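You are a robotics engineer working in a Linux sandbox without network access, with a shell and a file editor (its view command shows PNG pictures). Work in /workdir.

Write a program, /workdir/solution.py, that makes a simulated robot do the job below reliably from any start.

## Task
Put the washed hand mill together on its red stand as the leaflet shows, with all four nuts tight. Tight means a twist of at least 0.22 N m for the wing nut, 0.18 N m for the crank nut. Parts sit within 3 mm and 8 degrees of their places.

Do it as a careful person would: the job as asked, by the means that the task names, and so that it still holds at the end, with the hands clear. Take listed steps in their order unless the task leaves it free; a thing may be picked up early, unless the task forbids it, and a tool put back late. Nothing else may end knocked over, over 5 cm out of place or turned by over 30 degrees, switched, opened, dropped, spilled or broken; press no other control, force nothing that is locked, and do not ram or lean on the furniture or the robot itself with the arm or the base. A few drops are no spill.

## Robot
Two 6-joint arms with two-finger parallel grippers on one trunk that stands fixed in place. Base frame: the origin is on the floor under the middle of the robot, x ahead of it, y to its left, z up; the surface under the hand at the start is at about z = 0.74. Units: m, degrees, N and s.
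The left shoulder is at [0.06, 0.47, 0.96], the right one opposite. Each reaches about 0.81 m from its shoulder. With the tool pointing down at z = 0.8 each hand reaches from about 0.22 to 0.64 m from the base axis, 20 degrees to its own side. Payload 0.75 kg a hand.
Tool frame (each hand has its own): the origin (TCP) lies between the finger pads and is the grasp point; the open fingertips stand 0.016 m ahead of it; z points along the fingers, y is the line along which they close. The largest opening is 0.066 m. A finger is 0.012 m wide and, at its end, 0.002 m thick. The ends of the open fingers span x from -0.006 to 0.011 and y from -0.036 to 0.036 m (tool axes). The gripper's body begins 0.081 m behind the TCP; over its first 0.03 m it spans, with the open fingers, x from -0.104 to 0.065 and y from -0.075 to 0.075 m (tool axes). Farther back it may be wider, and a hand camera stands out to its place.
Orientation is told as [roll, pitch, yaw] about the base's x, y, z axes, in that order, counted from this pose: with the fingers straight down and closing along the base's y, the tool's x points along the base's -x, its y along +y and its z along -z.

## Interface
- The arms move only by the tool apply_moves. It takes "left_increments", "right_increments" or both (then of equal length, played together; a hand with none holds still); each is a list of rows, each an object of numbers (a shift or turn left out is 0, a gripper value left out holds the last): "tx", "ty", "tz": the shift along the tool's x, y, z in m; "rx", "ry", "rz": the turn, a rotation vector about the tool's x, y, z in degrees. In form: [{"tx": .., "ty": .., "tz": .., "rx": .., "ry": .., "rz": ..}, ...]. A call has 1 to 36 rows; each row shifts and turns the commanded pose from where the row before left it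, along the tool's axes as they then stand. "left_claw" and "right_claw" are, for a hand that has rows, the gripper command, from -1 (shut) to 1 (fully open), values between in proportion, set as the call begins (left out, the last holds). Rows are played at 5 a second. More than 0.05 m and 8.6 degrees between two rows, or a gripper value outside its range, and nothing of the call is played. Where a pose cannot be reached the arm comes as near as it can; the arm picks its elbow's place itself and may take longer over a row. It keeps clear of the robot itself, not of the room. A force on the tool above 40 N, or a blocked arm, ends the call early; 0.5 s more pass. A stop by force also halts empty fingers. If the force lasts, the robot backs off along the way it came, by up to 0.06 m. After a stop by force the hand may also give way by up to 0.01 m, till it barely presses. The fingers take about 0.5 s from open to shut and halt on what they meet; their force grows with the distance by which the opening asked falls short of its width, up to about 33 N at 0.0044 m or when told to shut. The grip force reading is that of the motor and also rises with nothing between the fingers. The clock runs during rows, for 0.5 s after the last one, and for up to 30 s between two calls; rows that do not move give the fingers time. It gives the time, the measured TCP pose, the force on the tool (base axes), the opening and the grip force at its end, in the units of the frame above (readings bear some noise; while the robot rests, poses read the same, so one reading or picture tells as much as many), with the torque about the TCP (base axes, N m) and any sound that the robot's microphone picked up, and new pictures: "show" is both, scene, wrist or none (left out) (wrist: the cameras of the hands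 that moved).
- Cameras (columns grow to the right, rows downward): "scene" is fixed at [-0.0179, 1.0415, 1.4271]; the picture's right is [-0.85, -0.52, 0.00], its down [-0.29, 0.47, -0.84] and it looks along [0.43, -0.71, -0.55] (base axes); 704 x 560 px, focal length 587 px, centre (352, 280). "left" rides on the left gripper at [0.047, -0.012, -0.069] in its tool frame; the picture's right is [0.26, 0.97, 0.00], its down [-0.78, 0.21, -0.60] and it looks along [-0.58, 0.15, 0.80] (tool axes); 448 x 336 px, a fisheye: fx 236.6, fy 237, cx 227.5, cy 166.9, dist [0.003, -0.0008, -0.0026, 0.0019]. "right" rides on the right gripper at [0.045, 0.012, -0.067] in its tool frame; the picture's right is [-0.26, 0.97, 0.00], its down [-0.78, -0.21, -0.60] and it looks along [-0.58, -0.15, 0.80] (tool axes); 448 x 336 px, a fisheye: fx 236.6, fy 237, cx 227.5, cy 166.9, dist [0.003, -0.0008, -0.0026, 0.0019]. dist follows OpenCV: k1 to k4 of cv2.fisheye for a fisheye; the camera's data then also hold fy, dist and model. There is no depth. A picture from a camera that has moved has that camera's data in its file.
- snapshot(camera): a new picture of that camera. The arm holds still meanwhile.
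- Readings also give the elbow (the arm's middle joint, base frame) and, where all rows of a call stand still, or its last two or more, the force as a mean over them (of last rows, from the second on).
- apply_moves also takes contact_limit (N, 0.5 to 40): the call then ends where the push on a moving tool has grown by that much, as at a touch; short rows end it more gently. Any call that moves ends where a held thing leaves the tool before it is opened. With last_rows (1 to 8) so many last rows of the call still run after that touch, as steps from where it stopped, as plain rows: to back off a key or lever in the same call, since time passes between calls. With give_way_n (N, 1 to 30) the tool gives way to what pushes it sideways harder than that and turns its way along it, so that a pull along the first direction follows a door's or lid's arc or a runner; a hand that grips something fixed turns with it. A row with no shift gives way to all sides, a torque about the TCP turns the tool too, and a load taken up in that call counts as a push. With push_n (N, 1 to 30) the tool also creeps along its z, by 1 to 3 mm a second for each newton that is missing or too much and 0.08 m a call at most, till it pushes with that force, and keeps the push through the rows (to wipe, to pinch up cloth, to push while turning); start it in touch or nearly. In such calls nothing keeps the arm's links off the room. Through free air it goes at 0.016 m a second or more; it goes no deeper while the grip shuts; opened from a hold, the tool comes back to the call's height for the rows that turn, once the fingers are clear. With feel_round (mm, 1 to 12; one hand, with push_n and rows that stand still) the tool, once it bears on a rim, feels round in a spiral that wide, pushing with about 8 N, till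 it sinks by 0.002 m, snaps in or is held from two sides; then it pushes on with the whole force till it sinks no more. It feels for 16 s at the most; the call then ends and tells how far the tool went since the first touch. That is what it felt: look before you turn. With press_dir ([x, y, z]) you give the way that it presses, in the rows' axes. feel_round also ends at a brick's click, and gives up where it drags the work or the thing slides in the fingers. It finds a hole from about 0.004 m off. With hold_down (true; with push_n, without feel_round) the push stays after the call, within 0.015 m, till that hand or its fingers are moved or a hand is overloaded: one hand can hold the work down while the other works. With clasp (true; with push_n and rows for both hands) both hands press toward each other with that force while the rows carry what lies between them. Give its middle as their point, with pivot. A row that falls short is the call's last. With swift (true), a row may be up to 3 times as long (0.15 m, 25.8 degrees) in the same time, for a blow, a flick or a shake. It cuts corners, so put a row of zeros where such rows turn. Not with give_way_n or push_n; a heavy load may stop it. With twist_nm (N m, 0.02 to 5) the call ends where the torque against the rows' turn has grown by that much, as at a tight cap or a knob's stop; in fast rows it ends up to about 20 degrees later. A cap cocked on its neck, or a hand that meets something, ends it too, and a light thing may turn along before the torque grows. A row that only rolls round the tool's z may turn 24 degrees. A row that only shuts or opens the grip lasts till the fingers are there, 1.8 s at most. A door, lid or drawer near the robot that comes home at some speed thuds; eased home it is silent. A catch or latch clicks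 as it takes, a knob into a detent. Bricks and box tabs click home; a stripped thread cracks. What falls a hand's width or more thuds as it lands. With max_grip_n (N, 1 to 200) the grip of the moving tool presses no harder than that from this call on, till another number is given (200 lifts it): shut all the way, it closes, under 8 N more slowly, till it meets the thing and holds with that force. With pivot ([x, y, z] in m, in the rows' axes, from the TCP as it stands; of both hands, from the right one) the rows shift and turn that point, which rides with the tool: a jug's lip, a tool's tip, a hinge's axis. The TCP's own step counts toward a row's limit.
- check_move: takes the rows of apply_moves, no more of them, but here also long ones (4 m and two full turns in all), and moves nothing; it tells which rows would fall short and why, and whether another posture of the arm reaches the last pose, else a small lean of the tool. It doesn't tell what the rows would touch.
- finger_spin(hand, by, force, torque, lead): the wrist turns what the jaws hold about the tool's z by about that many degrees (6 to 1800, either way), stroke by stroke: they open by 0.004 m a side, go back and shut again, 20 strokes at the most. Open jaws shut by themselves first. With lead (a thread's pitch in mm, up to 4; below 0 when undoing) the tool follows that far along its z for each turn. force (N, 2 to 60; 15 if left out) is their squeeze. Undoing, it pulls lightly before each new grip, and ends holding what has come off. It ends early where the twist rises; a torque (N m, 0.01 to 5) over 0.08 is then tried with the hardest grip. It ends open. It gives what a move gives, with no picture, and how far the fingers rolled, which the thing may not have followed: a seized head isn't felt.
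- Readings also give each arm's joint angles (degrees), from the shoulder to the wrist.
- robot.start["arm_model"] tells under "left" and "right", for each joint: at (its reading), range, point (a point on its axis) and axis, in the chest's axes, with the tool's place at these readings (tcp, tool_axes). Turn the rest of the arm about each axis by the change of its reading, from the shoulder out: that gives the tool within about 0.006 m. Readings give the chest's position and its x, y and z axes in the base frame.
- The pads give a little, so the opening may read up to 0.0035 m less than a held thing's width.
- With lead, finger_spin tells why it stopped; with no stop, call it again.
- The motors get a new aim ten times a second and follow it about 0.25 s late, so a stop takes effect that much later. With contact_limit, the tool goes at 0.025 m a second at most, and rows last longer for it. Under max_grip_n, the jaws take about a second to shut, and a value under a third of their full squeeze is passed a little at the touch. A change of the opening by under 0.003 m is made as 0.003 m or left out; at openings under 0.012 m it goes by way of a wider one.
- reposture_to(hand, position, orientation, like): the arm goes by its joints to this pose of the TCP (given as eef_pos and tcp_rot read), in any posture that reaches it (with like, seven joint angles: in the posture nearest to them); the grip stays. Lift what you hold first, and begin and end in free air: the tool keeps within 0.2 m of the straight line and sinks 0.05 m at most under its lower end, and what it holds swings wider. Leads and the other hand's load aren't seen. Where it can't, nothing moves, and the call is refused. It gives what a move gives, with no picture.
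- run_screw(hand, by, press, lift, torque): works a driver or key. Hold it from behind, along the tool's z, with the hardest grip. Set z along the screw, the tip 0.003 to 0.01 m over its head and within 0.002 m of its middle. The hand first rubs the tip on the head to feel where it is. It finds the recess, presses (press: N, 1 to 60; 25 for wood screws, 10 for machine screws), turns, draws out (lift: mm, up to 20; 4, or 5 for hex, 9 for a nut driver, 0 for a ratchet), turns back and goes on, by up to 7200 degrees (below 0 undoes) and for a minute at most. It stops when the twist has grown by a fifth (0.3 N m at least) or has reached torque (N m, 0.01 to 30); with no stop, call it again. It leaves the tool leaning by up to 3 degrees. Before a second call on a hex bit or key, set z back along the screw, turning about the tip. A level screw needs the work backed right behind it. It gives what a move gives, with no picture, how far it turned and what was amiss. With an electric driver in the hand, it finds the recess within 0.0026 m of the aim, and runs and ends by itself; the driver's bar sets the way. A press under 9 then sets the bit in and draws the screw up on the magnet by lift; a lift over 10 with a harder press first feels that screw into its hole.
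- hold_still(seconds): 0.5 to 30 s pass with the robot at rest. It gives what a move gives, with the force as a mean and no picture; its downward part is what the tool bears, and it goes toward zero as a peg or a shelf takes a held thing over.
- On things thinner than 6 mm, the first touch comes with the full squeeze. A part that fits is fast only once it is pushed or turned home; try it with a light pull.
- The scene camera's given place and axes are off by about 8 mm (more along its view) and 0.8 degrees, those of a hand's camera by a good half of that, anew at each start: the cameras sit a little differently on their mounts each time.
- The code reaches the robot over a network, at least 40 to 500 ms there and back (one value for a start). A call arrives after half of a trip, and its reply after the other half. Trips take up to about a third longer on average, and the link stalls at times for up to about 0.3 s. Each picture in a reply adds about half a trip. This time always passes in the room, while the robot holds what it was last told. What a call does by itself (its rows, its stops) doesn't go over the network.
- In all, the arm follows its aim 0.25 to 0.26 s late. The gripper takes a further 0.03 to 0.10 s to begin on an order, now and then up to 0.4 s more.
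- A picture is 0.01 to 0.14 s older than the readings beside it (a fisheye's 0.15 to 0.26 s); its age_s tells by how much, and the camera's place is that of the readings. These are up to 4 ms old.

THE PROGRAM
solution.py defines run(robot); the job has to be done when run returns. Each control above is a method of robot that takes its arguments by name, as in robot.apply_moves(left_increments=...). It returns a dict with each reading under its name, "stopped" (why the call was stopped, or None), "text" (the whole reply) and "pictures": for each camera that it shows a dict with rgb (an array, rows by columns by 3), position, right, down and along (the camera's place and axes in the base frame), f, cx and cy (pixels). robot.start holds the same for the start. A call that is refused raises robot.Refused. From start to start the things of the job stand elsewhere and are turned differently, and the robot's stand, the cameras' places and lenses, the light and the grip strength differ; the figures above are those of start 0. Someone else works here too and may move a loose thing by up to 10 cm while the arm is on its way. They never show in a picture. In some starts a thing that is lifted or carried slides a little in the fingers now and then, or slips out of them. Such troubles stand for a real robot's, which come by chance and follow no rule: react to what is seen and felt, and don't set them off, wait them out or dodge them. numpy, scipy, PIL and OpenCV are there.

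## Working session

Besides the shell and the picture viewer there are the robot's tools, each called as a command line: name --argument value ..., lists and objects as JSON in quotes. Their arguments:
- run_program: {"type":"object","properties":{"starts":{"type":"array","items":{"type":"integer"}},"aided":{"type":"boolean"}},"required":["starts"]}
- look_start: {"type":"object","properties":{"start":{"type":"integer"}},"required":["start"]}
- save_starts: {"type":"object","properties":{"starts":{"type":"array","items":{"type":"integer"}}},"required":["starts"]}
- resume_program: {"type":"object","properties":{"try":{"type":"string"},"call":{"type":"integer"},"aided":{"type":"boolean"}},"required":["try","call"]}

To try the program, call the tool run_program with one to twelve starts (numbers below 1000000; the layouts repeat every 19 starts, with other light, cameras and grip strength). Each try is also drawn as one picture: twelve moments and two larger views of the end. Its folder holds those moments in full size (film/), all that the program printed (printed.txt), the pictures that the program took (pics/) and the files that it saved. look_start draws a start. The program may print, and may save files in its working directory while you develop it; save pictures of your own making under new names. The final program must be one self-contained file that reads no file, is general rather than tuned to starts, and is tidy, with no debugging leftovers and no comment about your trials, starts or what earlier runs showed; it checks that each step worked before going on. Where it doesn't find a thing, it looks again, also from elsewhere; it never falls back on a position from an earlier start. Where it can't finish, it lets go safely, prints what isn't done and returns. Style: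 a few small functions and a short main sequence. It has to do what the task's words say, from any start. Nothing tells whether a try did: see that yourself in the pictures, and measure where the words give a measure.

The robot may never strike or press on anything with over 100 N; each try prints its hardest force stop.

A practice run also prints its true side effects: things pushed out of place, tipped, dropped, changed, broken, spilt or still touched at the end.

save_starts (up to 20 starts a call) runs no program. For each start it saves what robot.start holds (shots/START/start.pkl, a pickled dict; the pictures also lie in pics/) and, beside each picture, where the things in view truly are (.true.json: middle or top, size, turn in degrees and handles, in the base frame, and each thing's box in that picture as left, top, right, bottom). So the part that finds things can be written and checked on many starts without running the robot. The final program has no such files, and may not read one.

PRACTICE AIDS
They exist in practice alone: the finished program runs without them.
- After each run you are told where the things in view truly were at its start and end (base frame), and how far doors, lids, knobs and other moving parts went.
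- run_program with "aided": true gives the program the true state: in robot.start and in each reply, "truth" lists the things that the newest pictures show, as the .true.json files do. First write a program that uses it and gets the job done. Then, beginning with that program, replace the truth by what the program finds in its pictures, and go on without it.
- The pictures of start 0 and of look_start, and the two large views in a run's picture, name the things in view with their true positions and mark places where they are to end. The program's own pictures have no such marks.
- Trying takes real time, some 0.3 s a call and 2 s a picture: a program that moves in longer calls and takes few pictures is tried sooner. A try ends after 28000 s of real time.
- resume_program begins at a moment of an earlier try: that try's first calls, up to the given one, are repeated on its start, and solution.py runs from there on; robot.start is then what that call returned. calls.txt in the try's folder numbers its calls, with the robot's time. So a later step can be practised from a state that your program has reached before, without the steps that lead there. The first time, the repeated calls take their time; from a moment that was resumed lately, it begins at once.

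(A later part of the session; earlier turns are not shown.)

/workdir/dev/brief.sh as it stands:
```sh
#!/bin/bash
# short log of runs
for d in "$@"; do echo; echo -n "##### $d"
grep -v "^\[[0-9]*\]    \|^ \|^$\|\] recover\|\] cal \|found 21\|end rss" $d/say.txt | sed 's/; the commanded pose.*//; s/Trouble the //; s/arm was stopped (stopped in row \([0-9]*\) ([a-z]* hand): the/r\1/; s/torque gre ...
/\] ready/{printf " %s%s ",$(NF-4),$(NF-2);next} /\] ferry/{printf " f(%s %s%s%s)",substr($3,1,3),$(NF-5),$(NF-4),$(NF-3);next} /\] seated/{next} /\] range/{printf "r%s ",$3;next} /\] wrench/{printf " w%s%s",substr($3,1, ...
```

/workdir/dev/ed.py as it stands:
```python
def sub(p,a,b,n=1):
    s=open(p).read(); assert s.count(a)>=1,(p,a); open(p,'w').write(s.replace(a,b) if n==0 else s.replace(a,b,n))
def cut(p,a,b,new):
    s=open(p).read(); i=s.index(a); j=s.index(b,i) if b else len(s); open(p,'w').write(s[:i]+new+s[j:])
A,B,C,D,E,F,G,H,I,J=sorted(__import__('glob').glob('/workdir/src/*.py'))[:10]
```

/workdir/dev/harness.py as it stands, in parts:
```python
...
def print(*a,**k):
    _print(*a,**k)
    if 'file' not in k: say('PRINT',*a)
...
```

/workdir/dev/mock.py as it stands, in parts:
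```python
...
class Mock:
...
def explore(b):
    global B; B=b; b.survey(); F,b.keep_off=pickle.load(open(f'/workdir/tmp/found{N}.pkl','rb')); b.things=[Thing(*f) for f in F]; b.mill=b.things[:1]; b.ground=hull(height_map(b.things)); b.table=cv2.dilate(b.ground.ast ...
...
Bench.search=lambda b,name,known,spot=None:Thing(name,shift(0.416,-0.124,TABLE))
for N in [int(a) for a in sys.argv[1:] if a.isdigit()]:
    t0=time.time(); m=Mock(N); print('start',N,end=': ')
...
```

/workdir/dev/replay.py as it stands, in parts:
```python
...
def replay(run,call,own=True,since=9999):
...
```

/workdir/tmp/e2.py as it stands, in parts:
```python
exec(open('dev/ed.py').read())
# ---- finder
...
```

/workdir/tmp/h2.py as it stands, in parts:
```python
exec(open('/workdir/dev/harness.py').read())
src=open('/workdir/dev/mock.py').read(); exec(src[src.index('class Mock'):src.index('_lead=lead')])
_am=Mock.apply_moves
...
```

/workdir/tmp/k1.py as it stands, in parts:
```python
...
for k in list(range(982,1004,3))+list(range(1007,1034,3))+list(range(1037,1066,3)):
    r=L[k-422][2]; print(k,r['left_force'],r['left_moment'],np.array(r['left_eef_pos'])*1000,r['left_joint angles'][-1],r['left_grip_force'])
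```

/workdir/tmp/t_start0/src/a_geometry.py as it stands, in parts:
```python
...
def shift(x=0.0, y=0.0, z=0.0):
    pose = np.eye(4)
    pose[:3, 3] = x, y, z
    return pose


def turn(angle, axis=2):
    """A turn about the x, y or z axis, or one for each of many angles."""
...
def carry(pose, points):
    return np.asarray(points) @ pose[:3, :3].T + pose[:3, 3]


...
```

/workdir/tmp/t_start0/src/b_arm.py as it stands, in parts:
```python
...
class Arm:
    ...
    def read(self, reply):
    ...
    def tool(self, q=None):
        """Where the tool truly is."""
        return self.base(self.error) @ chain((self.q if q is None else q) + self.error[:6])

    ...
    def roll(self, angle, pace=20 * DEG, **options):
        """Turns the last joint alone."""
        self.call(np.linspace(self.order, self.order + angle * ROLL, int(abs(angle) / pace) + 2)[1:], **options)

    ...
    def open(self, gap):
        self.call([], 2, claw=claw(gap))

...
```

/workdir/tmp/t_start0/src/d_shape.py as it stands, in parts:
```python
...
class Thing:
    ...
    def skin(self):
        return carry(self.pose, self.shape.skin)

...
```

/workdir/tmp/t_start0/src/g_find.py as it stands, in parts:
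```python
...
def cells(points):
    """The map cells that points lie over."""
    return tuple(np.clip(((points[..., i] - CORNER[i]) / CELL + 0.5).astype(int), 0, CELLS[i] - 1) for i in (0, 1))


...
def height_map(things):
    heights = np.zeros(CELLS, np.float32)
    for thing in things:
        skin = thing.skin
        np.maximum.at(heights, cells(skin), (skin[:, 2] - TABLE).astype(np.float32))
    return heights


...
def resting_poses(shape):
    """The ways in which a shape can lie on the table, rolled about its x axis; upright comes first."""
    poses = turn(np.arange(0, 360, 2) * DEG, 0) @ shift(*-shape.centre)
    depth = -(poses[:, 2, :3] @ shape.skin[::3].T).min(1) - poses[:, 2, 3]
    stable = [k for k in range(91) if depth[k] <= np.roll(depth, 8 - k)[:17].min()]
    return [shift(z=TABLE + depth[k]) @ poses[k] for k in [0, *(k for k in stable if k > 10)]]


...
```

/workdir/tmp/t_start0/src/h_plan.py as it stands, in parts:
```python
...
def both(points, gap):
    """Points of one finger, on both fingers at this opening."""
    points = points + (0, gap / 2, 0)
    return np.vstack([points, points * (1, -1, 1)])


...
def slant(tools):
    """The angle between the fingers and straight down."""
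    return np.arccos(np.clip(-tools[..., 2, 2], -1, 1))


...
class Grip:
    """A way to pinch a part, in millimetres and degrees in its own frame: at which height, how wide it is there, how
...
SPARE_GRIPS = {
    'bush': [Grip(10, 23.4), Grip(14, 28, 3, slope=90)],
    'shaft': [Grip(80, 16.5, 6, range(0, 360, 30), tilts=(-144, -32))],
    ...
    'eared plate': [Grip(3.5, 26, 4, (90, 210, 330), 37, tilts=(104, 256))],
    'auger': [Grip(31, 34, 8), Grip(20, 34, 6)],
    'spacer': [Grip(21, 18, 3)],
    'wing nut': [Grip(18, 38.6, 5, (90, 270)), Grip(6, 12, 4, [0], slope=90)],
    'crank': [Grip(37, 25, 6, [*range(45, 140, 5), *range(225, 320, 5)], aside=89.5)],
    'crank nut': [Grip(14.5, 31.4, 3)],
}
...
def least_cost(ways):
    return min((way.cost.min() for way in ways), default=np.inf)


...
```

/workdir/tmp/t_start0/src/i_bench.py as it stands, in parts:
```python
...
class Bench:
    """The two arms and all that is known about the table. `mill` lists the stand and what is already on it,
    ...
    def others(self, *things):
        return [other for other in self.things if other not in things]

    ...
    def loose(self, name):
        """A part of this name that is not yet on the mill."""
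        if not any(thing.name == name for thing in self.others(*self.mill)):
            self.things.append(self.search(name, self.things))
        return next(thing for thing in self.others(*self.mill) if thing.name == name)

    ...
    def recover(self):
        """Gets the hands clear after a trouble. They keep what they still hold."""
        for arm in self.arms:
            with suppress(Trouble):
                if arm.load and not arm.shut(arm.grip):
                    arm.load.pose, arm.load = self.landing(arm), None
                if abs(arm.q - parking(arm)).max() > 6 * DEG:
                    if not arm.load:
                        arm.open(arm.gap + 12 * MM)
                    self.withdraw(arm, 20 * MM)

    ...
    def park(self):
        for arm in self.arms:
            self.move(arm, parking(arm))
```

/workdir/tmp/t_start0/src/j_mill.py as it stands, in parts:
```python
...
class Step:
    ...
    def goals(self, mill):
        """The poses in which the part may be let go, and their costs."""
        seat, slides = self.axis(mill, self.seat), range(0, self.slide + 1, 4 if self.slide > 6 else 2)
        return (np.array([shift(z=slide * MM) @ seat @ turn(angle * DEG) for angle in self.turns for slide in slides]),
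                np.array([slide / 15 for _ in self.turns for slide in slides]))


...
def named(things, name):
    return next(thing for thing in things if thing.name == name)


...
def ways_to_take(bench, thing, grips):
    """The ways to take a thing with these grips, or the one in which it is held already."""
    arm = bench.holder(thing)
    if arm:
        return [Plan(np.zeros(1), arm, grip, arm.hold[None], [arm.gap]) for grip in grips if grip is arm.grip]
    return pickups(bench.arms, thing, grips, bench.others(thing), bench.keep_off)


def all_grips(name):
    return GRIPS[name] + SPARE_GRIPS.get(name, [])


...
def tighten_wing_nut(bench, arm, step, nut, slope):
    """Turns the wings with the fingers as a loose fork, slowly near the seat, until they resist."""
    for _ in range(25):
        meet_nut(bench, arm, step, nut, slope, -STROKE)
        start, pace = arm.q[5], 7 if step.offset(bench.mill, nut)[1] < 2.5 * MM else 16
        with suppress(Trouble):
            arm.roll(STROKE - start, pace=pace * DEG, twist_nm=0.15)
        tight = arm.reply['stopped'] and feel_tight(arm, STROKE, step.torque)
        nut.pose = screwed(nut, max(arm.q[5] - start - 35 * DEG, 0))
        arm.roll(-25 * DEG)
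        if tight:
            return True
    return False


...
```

```bash
cd /workdir; bash dev/brief.sh runs/024_start15[2358] | grep -v "r2 held thing" | cut -c1-420 | head -120
```

```text
##### runs/024_start152 |[39]bus L0.4t8/8 
    [56] DROP bush row 12 of 33 fall 21 [322.0 74.6] 
    [58] !! put_on held thing left the tool (forced)  L0.3t0/0 p |[81]sha L1.4t24/24 p |[102]swe L5.0t48/48 pp |[131]rou L1.2t24/24 pp |[157]aug L0.4t16/16 pp |[182]gua L2.0t16/16  |[199]spa f(spa R1.3g0t0/0) L0.4t8/8 p |[242]spa L1.0t24/24 p |[272]spa L0.0t0/0 p |[293]ear L1.0t24/24 p |[318]buf L0.4t0/0 p |[339]buf f(buf R1.2g0t16/16) L0.3t0/0 p |[378]buf L2.0t32/32 p |[403]win f(win L5.6g1t18/48) L0.7t8/8 r155 p
    [446] HEIGHT 6.7 wing nut [0.3 6.7] sup 0.56 true-est [1.6 -4.7 1.4] tilt 0 z 120  wl0 n110.0 n109.8 n109.1 n108.4 n107.8 n107.1 n106.5 n105.8 n105.1 n104.3 n104.0 n103.0 TW t0.41
    [598] HEIGHT 7.9 wing nut [0.3 7.9] sup 0.65 true-est [125.8 -74.3 -7.3] tilt 0 z 113  wl0 n108.7 n108.5 n108.0 n107.5 n107.0 n106.3 n105.5 n105.2 n104.4 n103.7 n103.1 TW t0.44
    [763] !! install wing nut could not be put in its place 
    [763] PRINT Stopped, as the wing nut could not be put in its place. Not in place: wing nut, wing nut, hopper,  
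##### runs/024_start153 |[39]bus
    [42] search bush [0.3 -0.1 0.8] 
    [50] found bush (382,-117,17 l0)  L2.0t32/32 p
    [77] HEIGHT 10.3 bush [0.6 10.3] sup 0.66 true-est [1.5 -1.8 -0.4] tilt 1 z 56  L0.3t1/0 p |[99]sha L0.6t16/16 
    [111] DROP shaft row 10 of 14 fall 76 [488.5 213.2] 
    [113] !! put_on held thing left the tool (forced) 
    [118] search shaft [0.5 0.2 0.9] 
    [135] found shaft (565,128,11 l94)  f(sha L11.5g3t21/18) L4.5t38/56 pppppppppp |[220]swe L6.8t46/46 pp |[246]rou L1.5t24/24 pp |[273]aug L2.7t40/40 pp |[301]gua L2.1t16/16  |[322]spa L0.0t0/0 pp |[347]spa L0.0t0/0 p |[372]spa L0.1t8/8 pp |[398]ear L1.0t24/24 p |[426]buf f(buf R1.0g0t0/0) L0.4t8/8 
    [455] DROP buffer row 16 of 30 fall 43 [497.3 145.6] 
    [457] !! put_on held thing left the tool (forced)  L0.4t0/0 p |[482]buf L0.3t0/0 p |[504]buf L0.3t0/0 p |[525]win f(win R5.5g1t19/48)
    [546] search wing nut [0.4 0.0 0.7] 
    [554] found wing nut (383,1,10 l0)  L0.6t0/0 r330 p
    [576] HEIGHT 7.6 wing nut [0.4 7.6] sup 0.60 true-est [-69.1 -150.1 -110.5] tilt 90 z 9  wl0 n108.6 n108.1 n107.5 n106.7 n106.0 n105.5 n105.0 n104.3 n103.6 n102.8 n102.4 TW t0.33 t0.33 t0.59
    [676] !! call left r1 held thing left the tool  n102.6 TW t0.88
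    [699] !! call left r1 held thing left the tool 
    [712] !! call left r1 held thing left the tool  n102.5 TW t0.98
    [768] !! install wing nut could not be put in its place 
    [768] PRINT Stopped, as the wing nut could not be put in its place. Not in place: wing nut, wing nut, wing nut 
##### runs/024_start155 |[39]bus L4.2t12/64 p |[63]sha L0.1t8/8 p |[85]swe L2.6t24/24 pp |[110]rou L1.4t24/24 pp |[137]aug L0.5t16/16 
    [149] !! call left r10 held thing left the tool 
    [154] search auger [0.6 0.4 0.8] 
    [172] found auger (656,381,20 l1)  L0.4t16/16 pp |[198]gua L1.9t16/16  |[217]spa L0.0t0/0 p |[237]spa L0.1t8/8 
    [255] DROP spacer row 3 of 39 fall 27 [378.0 -5.0] 
    [257] !! put_on held thing left the tool (forced) 
    [263] search spacer [0.4 -0.0 0.8] 
    [271] found spacer (358,-17,10 l89)  L4.3t25/64 p |[295]spa L0.0t0/0 
    [307] !! call left r9 held thing left the tool 
    [312] search spacer [0.5 0.2 0.8] 
    [463] !! search Missing the spacer is nowhere to be seen 
    [463] PRINT Stopped, as the spacer is nowhere to be seen. Not in place: spacer, eared plate, buffer, buffer, b 
##### runs/024_start158 f(spa L6.0g1t44/44) f(win L8.4g2t16/16) |[77]bus L1.2t24/24 p |[103]sha L2.5t32/32 p |[127]swe L2.5t24/24 
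    [139] DROP sweeper row 8 of 22 fall 119 [531.4 70.8] 
    [141] !! put_on held thing left the tool (forced) 
    [146] search sweeper [0.5 0.1 0.8] 
    [154] found sweeper (538,54,12 l0)  L2.5t24/24 pp |[180]rou L1.2t24/24 pp |[206]aug L0.5t16/16 pp
    [231] HEIGHT 2.9 auger [1.9 2.9] sup 0.64 true-est [-2.3 -3.6 -0.7] tilt 0 z 114  L0.4t16/16 pp |[255]gua L2.0t16/16  |[272]spa L5.7t48/48 
    [289] !! call left r15 held thing left the tool 
    [294] search spacer [0.6 0.2 0.8] 
    [303] found spacer (656,163,8 l89) 
    [305] !! make_ready spacer cannot be taken as it lies  f(spa L11.3g1t27/52)
    [317] !! take left hand has come down on something 
    [321] !! make_ready spacer cannot be taken as it lies 
    [325] !! make_ready spacer cannot be taken as it lies 
    [329] !! make_ready spacer cannot be taken as it lies 
    [333] !! make_ready spacer cannot be taken as it lies 
    [337] !! make_ready spacer cannot be taken as it lies 
    [341] !! make_ready spacer cannot be taken as it lies 
    [343] !! install spacer could not be put in its place 
    [343] PRINT Stopped, as the spacer could not be put in its place. Not in place: spacer, spacer, spacer, eared  
```

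```bash
cd /workdir && sed -i 's/^grep -v "/grep -v "row [12] (left hand): the held\\|/' dev/brief.sh; bash dev/brief.sh runs/024_start154 runs/024_start16* runs/024_start170 | cut -c1-900 | sed 's/ true-est.*tilt [0-9]* z [0-9]*//; s/ n1[0-9][0-9]\.[0-9]/./g'; sed -i 's/row \[12\] (left hand): the held\\|//' dev/brief.sh
```

```text
##### runs/024_start154 |[39]bus L0.7t16/16 p |[68]sha L0.8t16/16 p |[93]swe f(swe R4.9g0t24/24)
    [107] DROP sweeper row 6 of 24 fall 21 [512.2 -89.4] 
    [109] !! set_down held thing left the tool (forced)  L5.2t48/48 pp |[140]rou L1.4t24/24 pp |[167]aug L0.4t16/16 pp |[196]gua L1.9t16/16  |[212]spa L0.0t0/0 p |[234]spa L0.1t8/8 p |[255]spa L0.0t0/0 p |[276]ear L1.0t24/24 p |[302]buf L0.3t0/0 p |[326]buf f(buf R0.8g0t0/0) L0.3t0/0 p |[365]buf L0.8t16/16 p |[386]win f(win L5.4g1t23/40)
    [405] search wing nut [0.4 0.1 0.7] 
    [413] found wing nut (375,66,10 l0)  L0.5t8/8 r340 
    [425] DROP wing nut row 11 of 31 fall 57 [444.4 121.3] 
    [427] !! put_on held thing left the tool (forced) 
    [432] search wing nut [0.4 0.1 0.7] 
    [440] found wing nut (495,142,14 l179)  f(win L12.3g0t5/44) f(win L7.5g1t10/22) f(win L4.7g1t27/52) L0.5t8/8 r340 p
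    [520] HEIGHT 7.5 wing nut [0.5 7.5] sup 0.65  wl0........... TW t0.40 t0.50 wl0. TW t0.71 wl0. TW t0.85 wl0. TW t0.72 wl0. TW t1.06 wl0. TW t1.12 wl0. TW t1.17
    [673] !! install wing nut could not be put in its place 
    [673] PRINT Stopped, as the wing nut could not be put in its place. Not in place: wing nut, wing nut, wing nut 
##### runs/024_start160 |[39]bus f(bus R1.5g0t16/16) L0.3t0/0 p |[84]sha L2.5t32/32 
    [103] DROP shaft row 2 of 16 fall 51 [537.1 -10.4] 
    [105] !! put_on held thing left the tool (forced)  L0.7t30/29 p |[120]swe L4.4t24/24 pp |[145]rou L1.4t24/24 pp |[172]aug
    [175] search auger [0.4 -0.1 0.8] 
    [194] found auger (443,-119,19 l1)  L2.9t40/40 pp |[225]gua L2.0t16/16  |[243]spa L0.1t0/0 p |[264]spa L0.1t8/8 p |[290]spa L0.0t0/0 p |[311]ear L1.0t24/24 
    [324] DROP eared plate row 10 of 61 fall 65 [540.1 337.2] 
    [326] !! put_on held thing left the tool (forced)  L1.0t25/24 p |[354]buf L1.6t24/24 p |[376]buf L0.3t0/0 p |[397]buf R1.6t24/24 p |[420]win f(win R7.8g2t19/8)
    [432] !! call right r8 held thing left the tool  f(win L7.7g2t20/8) f(win L5.6g1t35/44) L1.1t8/8 r150 p
    [496] HEIGHT 8.5 wing nut [0.1 8.5] sup 0.63  wl0............ TW t0.40 wl0. TW t0.58 wl0. TW t0.77 wl0. TW t0.81 wl0. TW t0.90 wl0. TW wl0. TW t0.99
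    [668] !! install wing nut could not be put in its place 
    [668] PRINT Stopped, as the wing nut could not be put in its place. Not in place: wing nut, wing nut, wing nut 
##### runs/024_start161
    [39] found 20 of 21  |[39]bus
    [42] search bush [0.3 -0.4 0.8] 
    [50] found bush (280,-493,17 l0)  R0.6t8/8 p
    [73] HEIGHT 13.4 bush [0.4 13.4] sup 0.60  R0.4t10/8 p |[95]sha R0.3t8/8 p |[117]swe R3.8t40/40 pp |[143]rou R1.1t24/24 pp |[175]aug R0.5t16/16 pp |[200]gua L2.7t24/24  |[220]spa R2.2t24/24 p |[241]spa R0.9t16/16 p |[264]spa R0.1t0/0 p |[287]ear L1.7t32/32 p |[315]buf R1.9t24/24 p |[338]buf R0.8t16/16 p |[362]buf R0.7t16/16 p |[384]win f(win R7.2g1t2/2) f(win R6.4g1t34/44) R1.9t16/16 r20 p
    [443] HEIGHT 8.1 wing nut [0.2 8.1] sup 0.71  wr20.......... TW t0.08 t0.06... TW t0.35 t0.52 |[540]win f(win L5.1g1t34/44) L0.7t8/8 r295 p
    [581] HEIGHT 6.5 wing nut [0.5 6.5] sup 0.61  wl0........... TW t0.44 wl0. TW t0.60 wl0. TW t0.74 wl0. TW t0.95 |[695]win
    [695] search wing nut None 
    [736] found wing nut (413,70,10 l90)  f(win L8.4g2t19/8)
    [746] !! call left r14 held thing left the tool 
    [751] search wing nut [0.4 0.1 0.8] 
    [759] found wing nut (413,69,10 l91)  f(win L8.5g2t26/16) f(win L4.4g1t42/36)
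    [786] !! call left r10 held thing left the tool 
    [791] search wing nut [0.3 0.1 0.7] 
    [799] found wing nut (297,67,9 l0)  R0.5t8/8 r310 p
    [825] HEIGHT 6.5 wing nut [0.4 6.5] sup 0.64  wr0........... TW t0.45 |[890]hop L0.8t22/22 p |[915]cra R0.5t16/16 pp
    [941] HEIGHT inf crank [1.7 1.1] sup 0.30 
    [943] search crank [0.5 -0.1 0.9] 
    [1089] !! search Missing the crank is nowhere to be seen 
    [1089] PRINT Stopped, as the crank is nowhere to be seen. Not in place: crank, crank nut 
##### runs/024_start162 |[39]bus L2.2t32/32 
    [56] DROP bush row 10 of 35 fall 25 [407.0 -49.8] 
    [58] !! put_on held thing left the tool (forced) 
    [64] search bush [0.4 -0.1 0.8] 
    [72] found bush (424,-9,16 l73)  L2.6t34/40 p |[95]sha L0.6t16/16 p |[117]swe L2.6t24/24 pp |[142]rou L1.4t24/24 pp |[170]aug f(aug R1.4g0t16/16) L0.4t16/16 pp |[214]gua L2.0t16/16 
    [218] !! take guard is not where it was 
    [222] search guard [0.3 0.6 0.8] 
    [230] found guard (323,664,20 l0)  L2.0t16/16 
    [242] DROP guard row 3 of 45 fall 25 [320.8 658.5] 
    [244] !! put_on held thing left the tool (forced)  L2.0t15/16  |[266]spa L0.0t0/0 p |[289]spa f(spa R1.3g0t8/8) L0.5t16/16 p |[330]spa f(spa R1.3g0t8/8) L0.5t16/16 p |[374]ear L1.0t24/24 p |[398]buf L0.7t8/8 p |[422]buf L2.4t32/32 p |[448]buf f(buf R1.0g0t0/0) L0.4t8/8 p |[487]win f(win L5.7g1t18/60) L0.6t0/0 r335 p
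    [528] HEIGHT 7.2 wing nut [0.3 7.2] sup 0.66  wl0........... TW t0.41 wl0. TW t0.55 wl0. TW t0.71 wl0. TW t0.74 wl0. TW t0.72 wl0. TW. TW t1.01 wl0. TW t0.93 |[689]win f(win L4.3g1t42/36) L0.6t0/0 r335 p
    [730] HEIGHT 7.6 wing nut [0.4 7.6] sup 0.68  wl0........... TW t0.42 wl0. TW t0.54 wl0. TW t0.73 wl0. TW t0.80 wl0. TW t0.87 wl0. TW t0.77 wl0. TW t0.90 wl0. TW t0.90
    [897] !! install wing nut could not be put in its place 
    [897] PRINT Stopped, as the wing nut could not be put in its place. Not in place: wing nut, wing nut, hopper,  
##### runs/024_start163 |[39]bus f(bus R2.1g0t24/24) L0.3t0/0 p |[82]sha L0.7t16/16 p |[108]swe L2.5t24/24 pp |[135]rou L1.3t24/24 pp |[163]aug L0.4t16/16 
    [181] DROP auger row 9 of 35 fall 19 [386.4 -1.3] 
    [183] !! put_on held thing left the tool (forced)  L0.4t16/16 ppp |[217]gua L2.0t16/16  |[236]spa L2.5t32/32 pp |[265]spa L0.1t0/0 p |[287]spa L0.0t0/0 p |[310]ear L1.0t24/24 p |[337]buf L0.8t16/16 p |[365]buf L0.3t0/0 p |[386]buf L0.7t16/16 p |[409]win f(win L9.7g2t24/24) f(win L4.4g1t34/44) L0.6t0/0 r330 
    [461] DROP wing nut row 14 of 24 fall 69 [549.2 370.1] 
    [463] !! put_on held thing left the tool (forced)  L0.6t0/0 r330 p
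    [490] HEIGHT 7.8 wing nut [0.4 7.8] sup 0.62  wl0........... TW t0.42 wl0. TW t0.59 wl0. TW t0.79 wl0. TW t0.94 wl0. TW t1.06 wl0. TW t1.18 wl0. TW t1.26
    [650] !! install wing nut could not be put in its place 
    [650] PRINT Stopped, as the wing nut could not be put in its place. Not in place: wing nut, wing nut, wing nut 
##### runs/024_start164 |[39]bus L0.4t8/8 p |[59]sha L0.5t16/16 p |[82]swe f(swe R3.9g0t0/0) L2.4t24/24 pp |[126]rou L1.4t24/24 
    [139] DROP round plate row 10 of 61 fall 59 [438.1 405.8] 
    [141] !! put_on held thing left the tool (forced)  L1.4t24/24 pp |[171]aug L0.4t16/16 pp |[196]gua L2.0t16/16  |[213]spa L0.0t0/0 p |[233]spa L0.4t16/16 p |[257]spa L0.1t0/0 p |[282]ear L1.0t24/24 p |[307]buf L0.3t0/0 p |[329]buf f(buf R1.4g0t0/0)
    [334] !! take buffer is not where it was 
    [338] search buffer [0.4 -0.3 0.7] 
    [346] found buffer (411,-310,4 l2)  f(buf R1.5g0t2/0) L0.7t8/8 p |[385]buf f(buf R1.5g0t0/0) L0.7t16/16 p |[425]win f(win L7.8g2t19/8) f(win L7.5g1t9/2) f(win L6.4g1t14/56)
    [479] search wing nut [0.5 0.5 0.7] 
    [487] found wing nut (476,459,8 l0)  L0.5t8/8 r335 p
    [510] HEIGHT 8.2 wing nut [0.4 8.2] sup 0.71  wl0........... TW t0.39 t0.49 wl0. TW t0.65 wl0. TW t0.81 wl0. TW t0.94 wl0. TW t0.97 wl0. TW t1.25 |[654]win f(win L5.4g1t19/60)
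    [666] DROP wing nut row 3 of 38 fall 26 [370.0 93.8] 
    [668] !! set_down held thing left the tool (forced)  f(win L5.6g1t21/60) L0.6t0/0 r335 p
    [716] HEIGHT 7.8 wing nut [0.0 7.8] sup 0.68  wl0........... TW t0.43 |[783]win f(win R4.8g1t26/52) L0.6t0/0 r330 p
    [824] HEIGHT 8.1 wing nut [0.2 8.1] sup 0.72  wl0........... TW t0.42 wl0. TW t0.59 wl0. TW t0.53 wl0. TW t0.65 wl0. TW t0.79 wl0. TW t1.26 wl0. TW t1.27 wl0. TW t1.17
    [988] !! install wing nut could not be put in its place 
    [988] PRINT Stopped, as the wing nut could not be put in its place. Not in place: wing nut, hopper, crank, cra 
##### runs/024_start169 f(win L9.0g2t25/24) |[56]bus L0.4t8/8 p |[80]sha L2.3t32/32 ppp |[113]swe L2.4t24/24 pp |[139]rou L1.2t24/24 pp |[164]aug L2.0t24/24 pp |[188]gua L2.0t16/16  |[206]spa L0.6t8/8 p |[228]spa L0.1t8/8 p |[250]spa L0.1t8/8 p |[270]ear L1.0t24/24 p |[296]buf L0.4t8/8 p |[323]buf L1.2t24/24 p |[351]buf f(buf R0.7g0t0/0) L0.3t0/0 p |[393]win f(win L5.7g1t19/48)
    [411] search wing nut [0.4 0.4 0.7] 
    [419] found wing nut (386,377,9 l0)  L0.7t8/8 r110 p
    [439] HEIGHT 7.7 wing nut [0.1 7.7] sup 0.70  wl0............ TW t0.22 t0.40 t0.44 wl0. TW t0.71 wl0. TW t0.73 wl0. TW t0.53 wl0. TW wl0. TW t1.14 |[592]win f(win L5.3g1t28/52) L0.6t0/0 r335 p
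    [632] HEIGHT 6.7 wing nut [0.2 6.7] sup 0.66  wl0........... TW t0.48 wl0. TW t0.62 wl0. TW t0.78 |[730]win f(win L10.1g2t33/32) f(win L5.1g1t35/44) L0.5t8/8 r335 p
    [795] HEIGHT 6.7 wing nut [0.3 6.7] sup 0.70  wl0........... TW t0.46 wl0. TW t0.69 |[879]hop L0.8t21/22 p |[902]cra f(cra R4.4g0t24/24) L1.8t32/32 pp |[952]cra L0.0t0/0 r330 pp
    [980] HEIGHT 6.5 crank nut [1.3 6.5] sup 0.67   wl0........ t0.25 t0.34 t0.27 |[1045] wl0..
    [1072] crank heading -91.5 
    [1072] PRINT The mill is put together and its four nuts are tight. 
##### runs/024_start170 |[39]bus L0.4t8/8 p |[61]sha L0.7t16/16 p |[84]swe L2.6t16/16 pp |[111]rou L1.4t24/24 pp |[137]aug f(aug R1.3g1t0/0) L0.4t16/16 pp |[182]gua L1.9t16/16  |[199]spa f(spa R0.5g0t0/0) L0.0t0/0 p |[241]spa L0.2t8/8 p |[269]spa L1.0t24/24 p |[297]ear L1.0t24/24 p |[321]buf f(buf R0.9g0t0/0) L0.3t0/0 p |[364]buf f(buf R1.0g0t8/8) L0.3t0/0 p |[408]buf L1.2t24/24 p |[432]win f(win R5.1g1t26/52)
    [447] !! call right r32 held thing left the tool 
    [454] search wing nut [0.4 0.1 0.8] 
    [462] found wing nut (401,44,10 l0)  L0.5t8/8 r335 p
    [486] HEIGHT 6.9 wing nut [0.1 6.9] sup 0.63  wl0........... TW t0.37 t0.52 wl0. TW t0.68 wl0. TW t0.82 wl0. TW t0.92 wl0. TW t1.02 wl0. TW t1.09 wl0. TW t1.17
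    [642] !! install wing nut could not be put in its place 
    [642] PRINT Stopped, as the wing nut could not be put in its place. Not in place: wing nut, wing nut, wing nut 
```

```bash
cd /workdir && sed -n '/^\[272\] ==/,/^\[325\]/p' runs/024_start158/say.txt | grep -v "fit tumbled\|fit weigh\|fit search" | cut -c1-170 | tail -n 60; ls runs/024_start158/ | tr '\n' ' '; cat dev/replay.py
```

```text
[272] == install spacer 0
[274]    fit measure spacer 2 sup 0.81 [0.0 -0.0 -0.0 -0.0 -0.0 4.9]
[274] ready spacer (678,111,12 l0) L5.7 g0 t48/48 slide 0
[277]    fit take spacer 1 sup 0.78 [0.7 0.5 -0.1 0.0 0.0 -0.0]
[278]    glide settle [1.0 1.6 -6.8] miss [-0.5 -0.3 -0.4] 0.3deg F [-2.4 0.6 0.9]
[279]    glide take [0.5 0.3 -13.6] miss [-1.5 0.5 -3.3] 0.6deg F [-3.2 3.1 1.6]
[280]    glide settle [1.5 -0.5 1.8] miss [-1.0 0.2 -2.6] 0.3deg F [-2.8 1.7 1.9]
[281]    glide settle [1.0 -0.2 2.6] miss [1.2 1.3 1.1] 0.5deg F [0.1 0.5 -1.0]
[282]    glide settle [-1.2 -1.3 -1.1] miss [1.0 1.1 0.7] 0.3deg F [2.3 -3.0 -2.2]
[283]    glide settle [-1.0 -1.1 -0.7] miss [-0.0 0.2 -1.3] 0.1deg F [4.1 -3.5 -2.3]
[284]    glide settle [0.0 -0.2 1.3] miss [0.4 0.2 -0.0] 0.2deg F [2.4 -1.5 -1.9]
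[285]    shut 16.8 of 18.0 True
[286]    load spacer sup 0.68/0.69 [-0.3 0.8 0.2 -0.0 -0.0 0.2] gap 16.8 true-est [-5.2 -3.5 0.5] tilt 0 z 13
[287]    glide withdraw [0.0 0.0 30.0] miss [-0.8 1.4 -3.4] 0.3deg F [2.3 -1.5 -3.4]
[288]    load spacer sup 0.68/0.75 [-0.1 0.0 0.1 -0.0 -0.0 0.1] gap 16.8 true-est [-5.3 -3.9 0.1] tilt 0 z 39
[289] !! call Trouble the left arm was stopped (stopped in row 15 (left hand): the held thing left the tool; the commanded pose is now the measured one)
[289] PRINT Starting over, as the left arm was stopped (stopped in row 15 (left hand): the held thing left the tool; the commanded pose is now the measured one).
[289] recover [None, 'spacer']
[290]    shut 0.0 of 18.0 False
[292]    glide withdraw [0.0 0.0 18.0] miss [0.1 0.2 -3.5] 0.2deg F [0.5 -0.3 -1.1]
[294]    fit measure spacer 2 sup 0.43 [-1.5 0.9 -0.2 -2.0 -3.5 -1.1]
[294] search spacer [0.6 0.2 0.8]
[303] found spacer (656,163,8 l89)
[305]    fit measure spacer 2 sup 0.72 [0.0 -0.0 -0.0 2.1 -3.2 0.0]
[305] !! make_ready Trouble the spacer cannot be taken as it lies
[305] PRINT Starting over, as the spacer cannot be taken as it lies.
[305] recover [None, None]
[307]    glide withdraw [0.0 0.0 18.0] miss [0.3 0.2 0.2] 0.1deg F [1.2 -0.7 -2.0]
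[309]    fit measure spacer 2 sup 0.69 [0.0 -0.0 -0.1 -2.3 2.1 -0.1]
[309] ferry spacer (656,163,8 l90) L11.3 g1 t27/52 -> (440,50,13 l0)
[311]    fit take spacer 1 sup 0.84 [-0.6 -0.7 -0.0 -0.0 0.0 0.3]
[312]    glide settle [-0.7 -0.8 -3.1] miss [1.5 1.6 3.1] 0.3deg F [-1.2 1.6 5.4]
[313]    glide settle [-1.5 -1.6 -3.1] miss [1.4 1.3 3.1] 0.3deg F [-7.5 4.3 6.6]
[314]    glide settle [-1.4 -1.3 -3.1] miss [1.4 1.3 3.1] 0.3deg F [-3.7 2.6 6.8]
[315]    glide settle [-1.4 -1.3 -3.1] miss [1.4 1.3 3.1] 0.3deg F [-4.8 3.3 7.9]
[316]    glide settle [-1.4 -1.3 -3.1] miss [1.7 1.4 3.0] 0.3deg F [-1.9 2.5 8.2]
[317]    glide take [-1.7 -1.4 -17.9] miss [9.6 -0.8 19.4] 2.3deg F [-2.9 3.0 16.2]
[317] !! take Trouble the left hand has come down on something
[317] PRINT Starting over, as the left hand has come down on something.
[317] recover [None, None]
[319]    glide withdraw [0.0 0.0 18.0] miss [1.7 -0.8 -0.9] 0.6deg F [5.1 -1.5 -2.0]
[321]    fit measure spacer 2 sup 0.75 [-0.0 -0.0 0.1 -0.7 0.4 -0.0]
[321] !! make_ready Trouble the spacer cannot be taken as it lies
[321] PRINT Starting over, as the spacer cannot be taken as it lies.
[321] recover [None, None]
[323]    glide withdraw [0.0 0.0 18.0] miss [-0.4 0.1 -2.3] 0.3deg F [0.3 -0.3 -1.4]
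[325]    fit measure spacer 2 sup 0.73 [-0.0 0.0 0.0 -1.9 3.4 0.3]
calls.txt ck_103.pkl ck_127.pkl ck_180.pkl ck_206.pkl ck_255.pkl ck_272.pkl ck_77.pkl film film.png log.pkl log.pkl01 log.pkl02 pics printed.txt say.txt shots_0042.jpg shots_0107.jpg shots_0154.jpg shots_0158.jpg shots_0208.jpg shots_0257.jpg shots_0303.jpg shots_0309.jpg solution.py src # replay(run,call): reruns a logged try with its own sources up to a call; returns globals, bench, frames' locals, log
import sys,glob,os,re,pickle,numpy as np
sys.path.insert(0,'/workdir/dev')
REC=open('/workdir/dev/rec.py').read()
class Stop(BaseException): pass
def replay(run,call,own=True,since=9999):
    d=f'/workdir/runs/{run}'; g={}; exec(REC,g)
    for f in sorted(glob.glob((d if own else '/workdir')+'/src/*.py')): exec(compile(open(f).read(),f,'exec'),g)
    L=g['readlog'](d+'/log.pkl'); cks=sorted(int(re.findall(r'ck_(\d+)',f)[0]) for f in glob.glob(d+'/ck_*.pkl'))
    first=int(re.match(r'\[(\d+)',open(d+'/say.txt').readline()).group(1)); base=0 if 'cal' in open(d+'/say.txt').readline() else first
    ck=max(c for c in cks if c<=min(call,max(since,cks[0])) and pickle.load(open(f'{d}/ck_{c}.pkl','rb'))['tag']!='tighten')
    st=pickle.load(open(f'{d}/ck_{ck}.pkl','rb'))
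    class R:
        Refused=ZeroDivisionError; n=ck
        start={**L[ck-base][2],'pictures':pickle.load(open('/workdir/shots/0/start.pkl','rb'))['pictures']}
        def apply_moves(s,**k):
            if s.n>=call: s.pending=k; raise Stop
            s.n+=1; e=L[s.n-base]
            if [len(v) for kk,v in k.items() if 'incr' in kk]!=[len(v) for kk,v in e[1].items() if 'incr' in kk]: print('DIVERGED at',s.n)
            return e[2]
    r=R(); b=g['Bench'](r); b.things=[g['Thing'](*t) for t in st['things']]; b.mill=[b.things[i] for i in st['mill']]; b.keep_off=st['keep_off']; b.ground=st['ground']; b.table=st.get('table')
    for a,x in zip(b.arms,st['arms']): a.__dict__.update(x)
    frames={}; g['print']=lambda *a,**k:None
    try:
        if call>ck:
            steps=g['STEPS'][len(b.mill)-1:]
            if st['tag']=='point': g['point_crank'](b,g['STEPS'][-1])
            for k,s in enumerate(steps):
                if k and s.name=='sweeper': g['fetch_ahead'](b,steps[k:])
                g['install'](b,s)
    except Stop:
        tb=sys.exc_info()[2]
        while tb: frames[tb.tb_frame.f_code.co_name]=tb.tb_frame.f_locals; tb=tb.tb_next
    del g['print']
    return g,b,frames,[None]*base+L
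np.set_printoptions(precision=1,suppress=True,linewidth=200)
```

View /workdir/runs/024_start158/film.png

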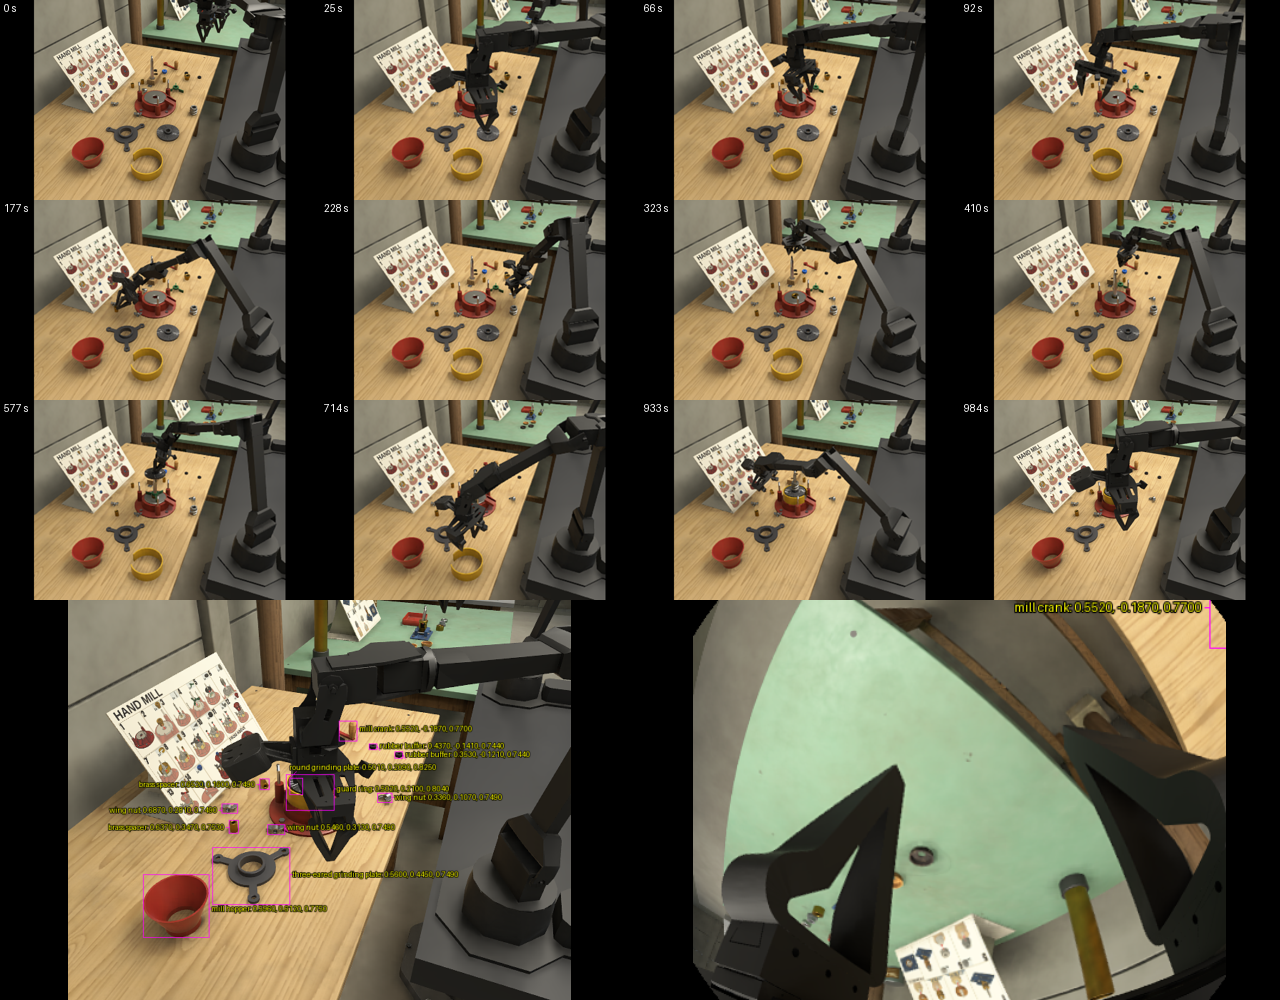

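```bash
cd /workdir && cat > tmp/r1.py <<'EOF'
exec(open('dev/replay.py').read())
g,b,fr,L=replay('024_start158',316,since=272); globals().update(g)
arm=b.arms[1]; q=arm.q; print('q',q/DEG,'tool',arm.tool()[:3,3]/MM,slant(arm.tool())/DEG)
T=arm.tool(); Fm=T@shift(z=-HAND)@turn(-q[5])@turn(-q[4],1)
for nm,P,fr_ in(('body',BODY,T),('root',both(FINGER_ROOT,arm.gap),T),('fore',FOREARM_SKIN,Fm)):
    W=carry(fr_,P); best=[]
    for t in b.things:
        d=norm(W[:,None]-t.skin[::3],axis=2); i,j=np.unravel_index(d.argmin(),d.shape); best.append((d.min(),t.name,P[i]/MM,carry(inv(fr_),t.skin[::3][j])/MM))
    for x in sorted(best,key=cheapest)[:2]: print(nm,'%.1f'%(x[0]/MM),*x[1:])
    print('  leaflet',(W[:,2]-TABLE-b.keep_off[cells(W)]).min()/MM)
top=carry(named(b.mill,'shaft').pose,(0,0,0.163)); print('shaft top in tool',carry(inv(T),top)/MM,'in wrist link',carry(inv(T@shift(z=-HAND)@turn(-q[5])),top)/MM,'forearm',carry(inv(Fm),top)/MM)
for n in range(311,318): print(n,L[n][2]['left_force'],L[n][2]['left_moment'],L[n][2]['left_joint angles'])
EOF
OMP_NUM_THREADS=1 timeout 500 python3 tmp/r1.py 2>&1 | tail -n 24; cat src/d_shape.py | head -50
```

```text
q [ -20.8   64.6   40.4  -23.7   57.3 -146.3] tool [647.4 177.  778.9] 27.280644518443815
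body 5.2 stand [-35.1  24.  -97.1] [-32.5  26.7 -93.4]
body 5.8 guard [-96.6  24.  -97.1] [-97.6  27.1 -92.2]
  leaflet 77.27647560338269
root 18.9 stand [-16.   34.9 -73.5] [-31.5  30.5 -83.2]
root 34.4 guard [-21.5  44.2 -52.6] [-50.5  59.3 -63.7]
  leaflet 38.63286581976899
fore 45.5 shaft [ 34.  -29.1 -95.4] [ 67.1 -52.9 -75.1]
fore 87.7 stand [24.  -9.7 18.8] [111.5  -5.3  23.1]
  leaflet 179.39462109366553
shaft top in tool [ -50.3  101.8 -182.7] in wrist link [ 98.4 -56.7  17. ] forearm [ 67.4 -56.7 -73.6]
311 [1.2, 0.3, 5.0] [0.07, 0.18, -0.07] [20.8, 64.7, 0.0, 40.1, 23.8, 57.8, 145.6]
312 [-1.2, 1.6, 5.4] [0.07, 0.23, -0.03] [20.8, 64.5, 0.0, 40.5, 23.6, 57.3, 146.2]
313 [-7.5, 4.3, 6.6] [0.02, 0.12, 0.01] [20.8, 64.6, 0.0, 40.4, 23.7, 57.4, 146.3]
314 [-3.7, 2.6, 6.8] [0.12, 0.4, -0.12] [20.8, 64.6, 0.0, 40.4, 23.7, 57.4, 146.3]
315 [-4.8, 3.3, 7.9] [0.22, 0.43, -0.14] [20.8, 64.6, 0.0, 40.4, 23.7, 57.4, 146.3]
316 [-1.9, 2.5, 8.2] [0.05, 0.24, -0.09] [20.8, 64.6, 0.0, 40.4, 23.7, 57.3, 146.2]
317 [-2.9, 3.0, 16.2] [0.52, 0.94, -0.12] [20.6, 65.2, 0.0, 39.5, 24.7, 55.8, 145.9]


# ---------------------------------------------------------------- shapes

def lathe(*profile, at=(0, 0), count=36):
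    """A solid of rings (radius, z). A third number makes a ring a hexagon, with that radius to its flats."""
    angle = np.arange(count) * 2 * np.pi / count
    radii = [r / np.cos(angle % (60 * DEG) - 30 * DEG) if hexagon else r for r, _, *hexagon in profile]
    return np.array([np.c_[at[0] + r * np.cos(angle), at[1] + r * np.sin(angle), np.full(count, ring[1])]
                     for r, ring in zip(radii, profile)])


def loft(sections):
    """A solid through convex sections, closed at both ends."""
    sections = np.array(sections, float)
    ends = np.broadcast_to(sections.mean(1, keepdims=True), sections.shape)
    return np.concatenate([ends[:1], sections, ends[-1:]])


def slab(outline, half):
    return loft([[(x, y, z) for x, z in outline] for y in (-half, half)])


def box(x0, x1, half, z0, z1):
    return slab([(x0, z0), (x1, z0), (x1, z1), (x0, z1)], half)


def around(solid, *degrees):
    return [carry(turn(angle * DEG), solid) for angle in degrees]


def fractions(count):
    return (np.arange(count) + 0.5) / count


class Shape:
    """Solids as triangles, as samples of their edges and as points all over their skin."""

    def __init__(self, *solids, step=2 * MM):
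        quads, edges = [], []
        for a in solids:
            b = np.roll(a, -1, 1)
            c, d = np.roll(b, -1, 0), np.roll(a, -1, 0)
            normal = np.cross(c - a, d - b)
            outward = np.sign((normal * a).sum())
            normal = unit(normal) * outward
            quads.append(np.stack([a, b, c, d][::int(outward)], 2).reshape(-1, 4, 3) * MM)
            edges += [np.stack([a * MM, end * MM, normal, np.roll(normal, 1, axis)], 2).reshape(-1, 4, 3)
                      for axis, end in enumerate((b, d))]
        quads, edges = np.concatenate(quads), np.concatenate(edges)
```

```bash
cd /workdir && cat > tmp/e3.py <<'EOF'
exec(open('dev/ed.py').read())
sub(H,"Grip(14, 28, 3, slope=90)]","Grip(14, 28, 3, [0], slope=90)]")
sub(H,"Grip(20, 34, 6)],","Grip(20, 34, 6), Grip(20, 40, 0, [0], slope=90)],")
sub(H,"'spacer': [Grip(21, 18, 3)],","'spacer': [Grip(21, 18, 3), Grip(13, 26, 2, [0], slope=90)],\n    'buffer': [Grip(4.5, 9, 2, [0], slope=90, squeeze=8)],")
sub(H,"'crank nut': [Grip(14.5, 31.4, 3)],","'crank nut': [Grip(14.5, 31.4, 3), Grip(9, 18, 3, [0], slope=90)],")
sub(J,'''        arm.roll(-25 * DEG)
''','''        with suppress(Trouble):
            arm.roll(-25 * DEG)
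''')
EOF
python3 tmp/e3.py; cat > tmp/p2.py <<'EOF'
# coverage of grips for fallen things round the mill
s=open('/workdir/dev/mock.py').read(); exec(s[:s.index('for N in [int')])
N=int(sys.argv[1]); name=sys.argv[2]; k=int(sys.argv[3]); count=int(sys.argv[4])
m=Mock(N); b=Bench(m); b.park(); b.survey=lambda:0; b.explore(); i=next(i for i,s in enumerate(STEPS) if s.name==name)
for s in STEPS[:i]: t=b.loose(s.name); t.pose=s.goals(b.mill)[0][0]; b.mill.append(t)
t=b.loose(name); Hm=np.maximum(height_map(b.others(t)),b.keep_off*(b.keep_off>0.012)); rng=np.random.default_rng(0); out=[]; t0=time.time()
im=cv2.cvtColor((255-np.sqrt(np.clip(Hm/0.2,0,1))*220).astype(np.uint8),cv2.COLOR_GRAY2BGR); im=cv2.resize(im,None,fx=2,fy=2)
while len(out)<count:
    p=b.mill[0].pose[:2,3]+rng.uniform(-0.25,0.25,2)
    if p[0]<0.25 or norm(p-b.mill[0].pose[:2,3])>0.27: continue
    t.pose=shift(*p)@turn(rng.uniform(0,7))@resting_poses(t.shape)[k]; h=Hm[cells(t.skin)].max()
    if h>0.009: continue
    if h>0 and Hm[cells(t.centre)]==0: continue
    t.pose=shift(z=h)@t.pose
    c=least_cost(ways_to_take(b,t,all_grips(name))); out.append(c); col=(0,160,0) if c<5 else (0,200,200) if c<8 else (0,120,255) if c<99 else (0,0,255)
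    for x in t.skin[::9]: cv2.circle(im,tuple(((x[:2]-CORNER)/CELL*2).astype(int)[::-1]),1,col,-1)
c=((b.mill[0].pose[:2,3]-CORNER)/CELL*2).astype(int); cv2.imwrite(f'tmp/cov_{sys.argv[5]}.png',im[c[0]-290:c[0]+290,c[1]-290:c[1]+290][::-1,::-1])
out=np.array(out); print(name,k,[(x,(out<x).mean().round(2)) for x in(3,5,8,99)],'%.0fs'%(time.time()-t0))
EOF
export OMP_NUM_THREADS=1; (timeout 500 python3 tmp/p2.py 6 spacer 1 250 0 & timeout 500 python3 tmp/p2.py 6 "wing nut" 1 250 1; wait); python3 -c "
import cv2,numpy as np
cv2.imwrite('tmp/a.png',np.hstack([cv2.imread(f'tmp/cov_{i}.png') for i in (0,1)]))"
```

```text
wing nut 1 [(3, np.float64(0.77)), (5, np.float64(0.8)), (8, np.float64(0.8)), (99, np.float64(0.81))] 31s
spacer 1 [(3, np.float64(0.78)), (5, np.float64(0.84)), (8, np.float64(0.86)), (99, np.float64(0.88))] 72s
```

View /workdir/tmp/a.png

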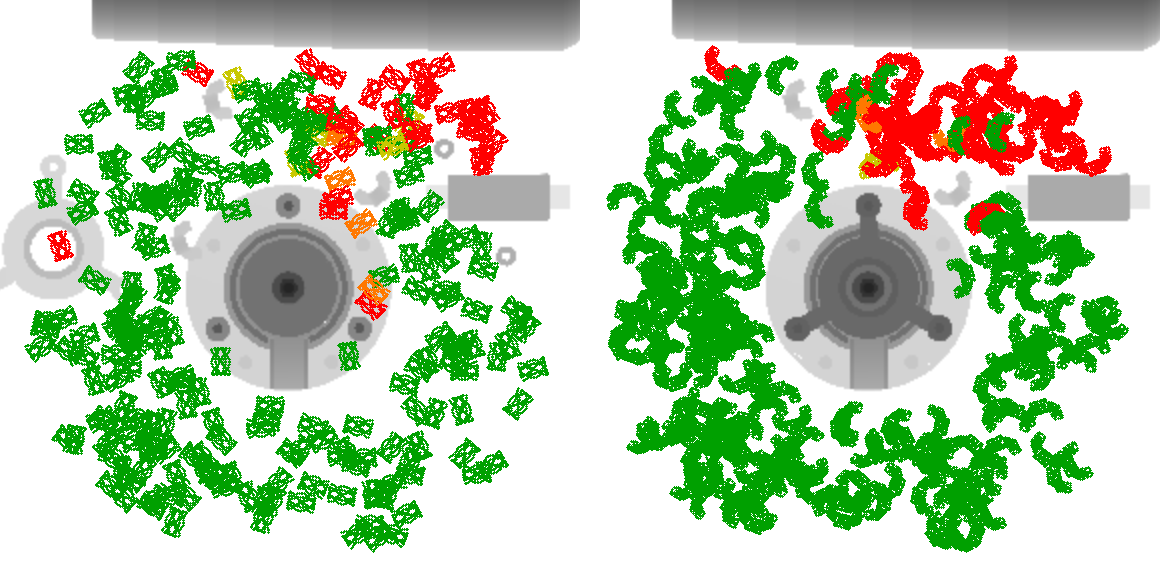

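```bash
cd /workdir && python3 - <<'EOF'
s=open('tmp/p2.py').read()
s=s.replace("; out.append(c); col=","""
    if c>7.5 and len(sys.argv)>6:
        P=t.pose; cs=[]
        for a in(15,-15,30,-30,45,-45):
            t.pose=shift(*p)@turn(a*DEG)@shift(*-p)@P; cs.append(least_cost(ways_to_take(b,t,all_grips(name))))
            if cs[-1]<6: break
        t.pose=P; c=(6 if len(cs)<3 else 9) if min(cs)<6 else np.inf
    out.append(c); col=""").replace("or norm(p-b.mill[0].pose[:2,3])>0.27","or norm(p-b.mill[0].pose[:2,3])>0.27 or p[0]<b.mill[0].pose[0,3]-0.02")
open('tmp/p2.py','w').write(s)
EOF
export OMP_NUM_THREADS=1; (timeout 560 python3 tmp/p2.py 6 spacer 1 120 0 y & timeout 560 python3 tmp/p2.py 6 "wing nut" 1 150 1 y;  timeout 300 python3 tmp/p2.py 1 "wing nut" 1 150 2 y; wait); python3 -c "
import cv2,numpy as np
cv2.imwrite('tmp/a.png',np.hstack([cv2.imread(f'tmp/cov_{i}.png')[:400] for i in (0,1,2)]))"
```

```text
wing nut 1 [(3, np.float64(0.63)), (5, np.float64(0.67)), (8, np.float64(0.73)), (99, np.float64(0.77))] 46s
wing nut 1 [(3, np.float64(0.93)), (5, np.float64(0.93)), (8, np.float64(0.98)), (99, np.float64(0.99))] 21s
spacer 1 [(3, np.float64(0.65)), (5, np.float64(0.74)), (8, np.float64(0.82)), (99, np.float64(0.85))] 92s
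```

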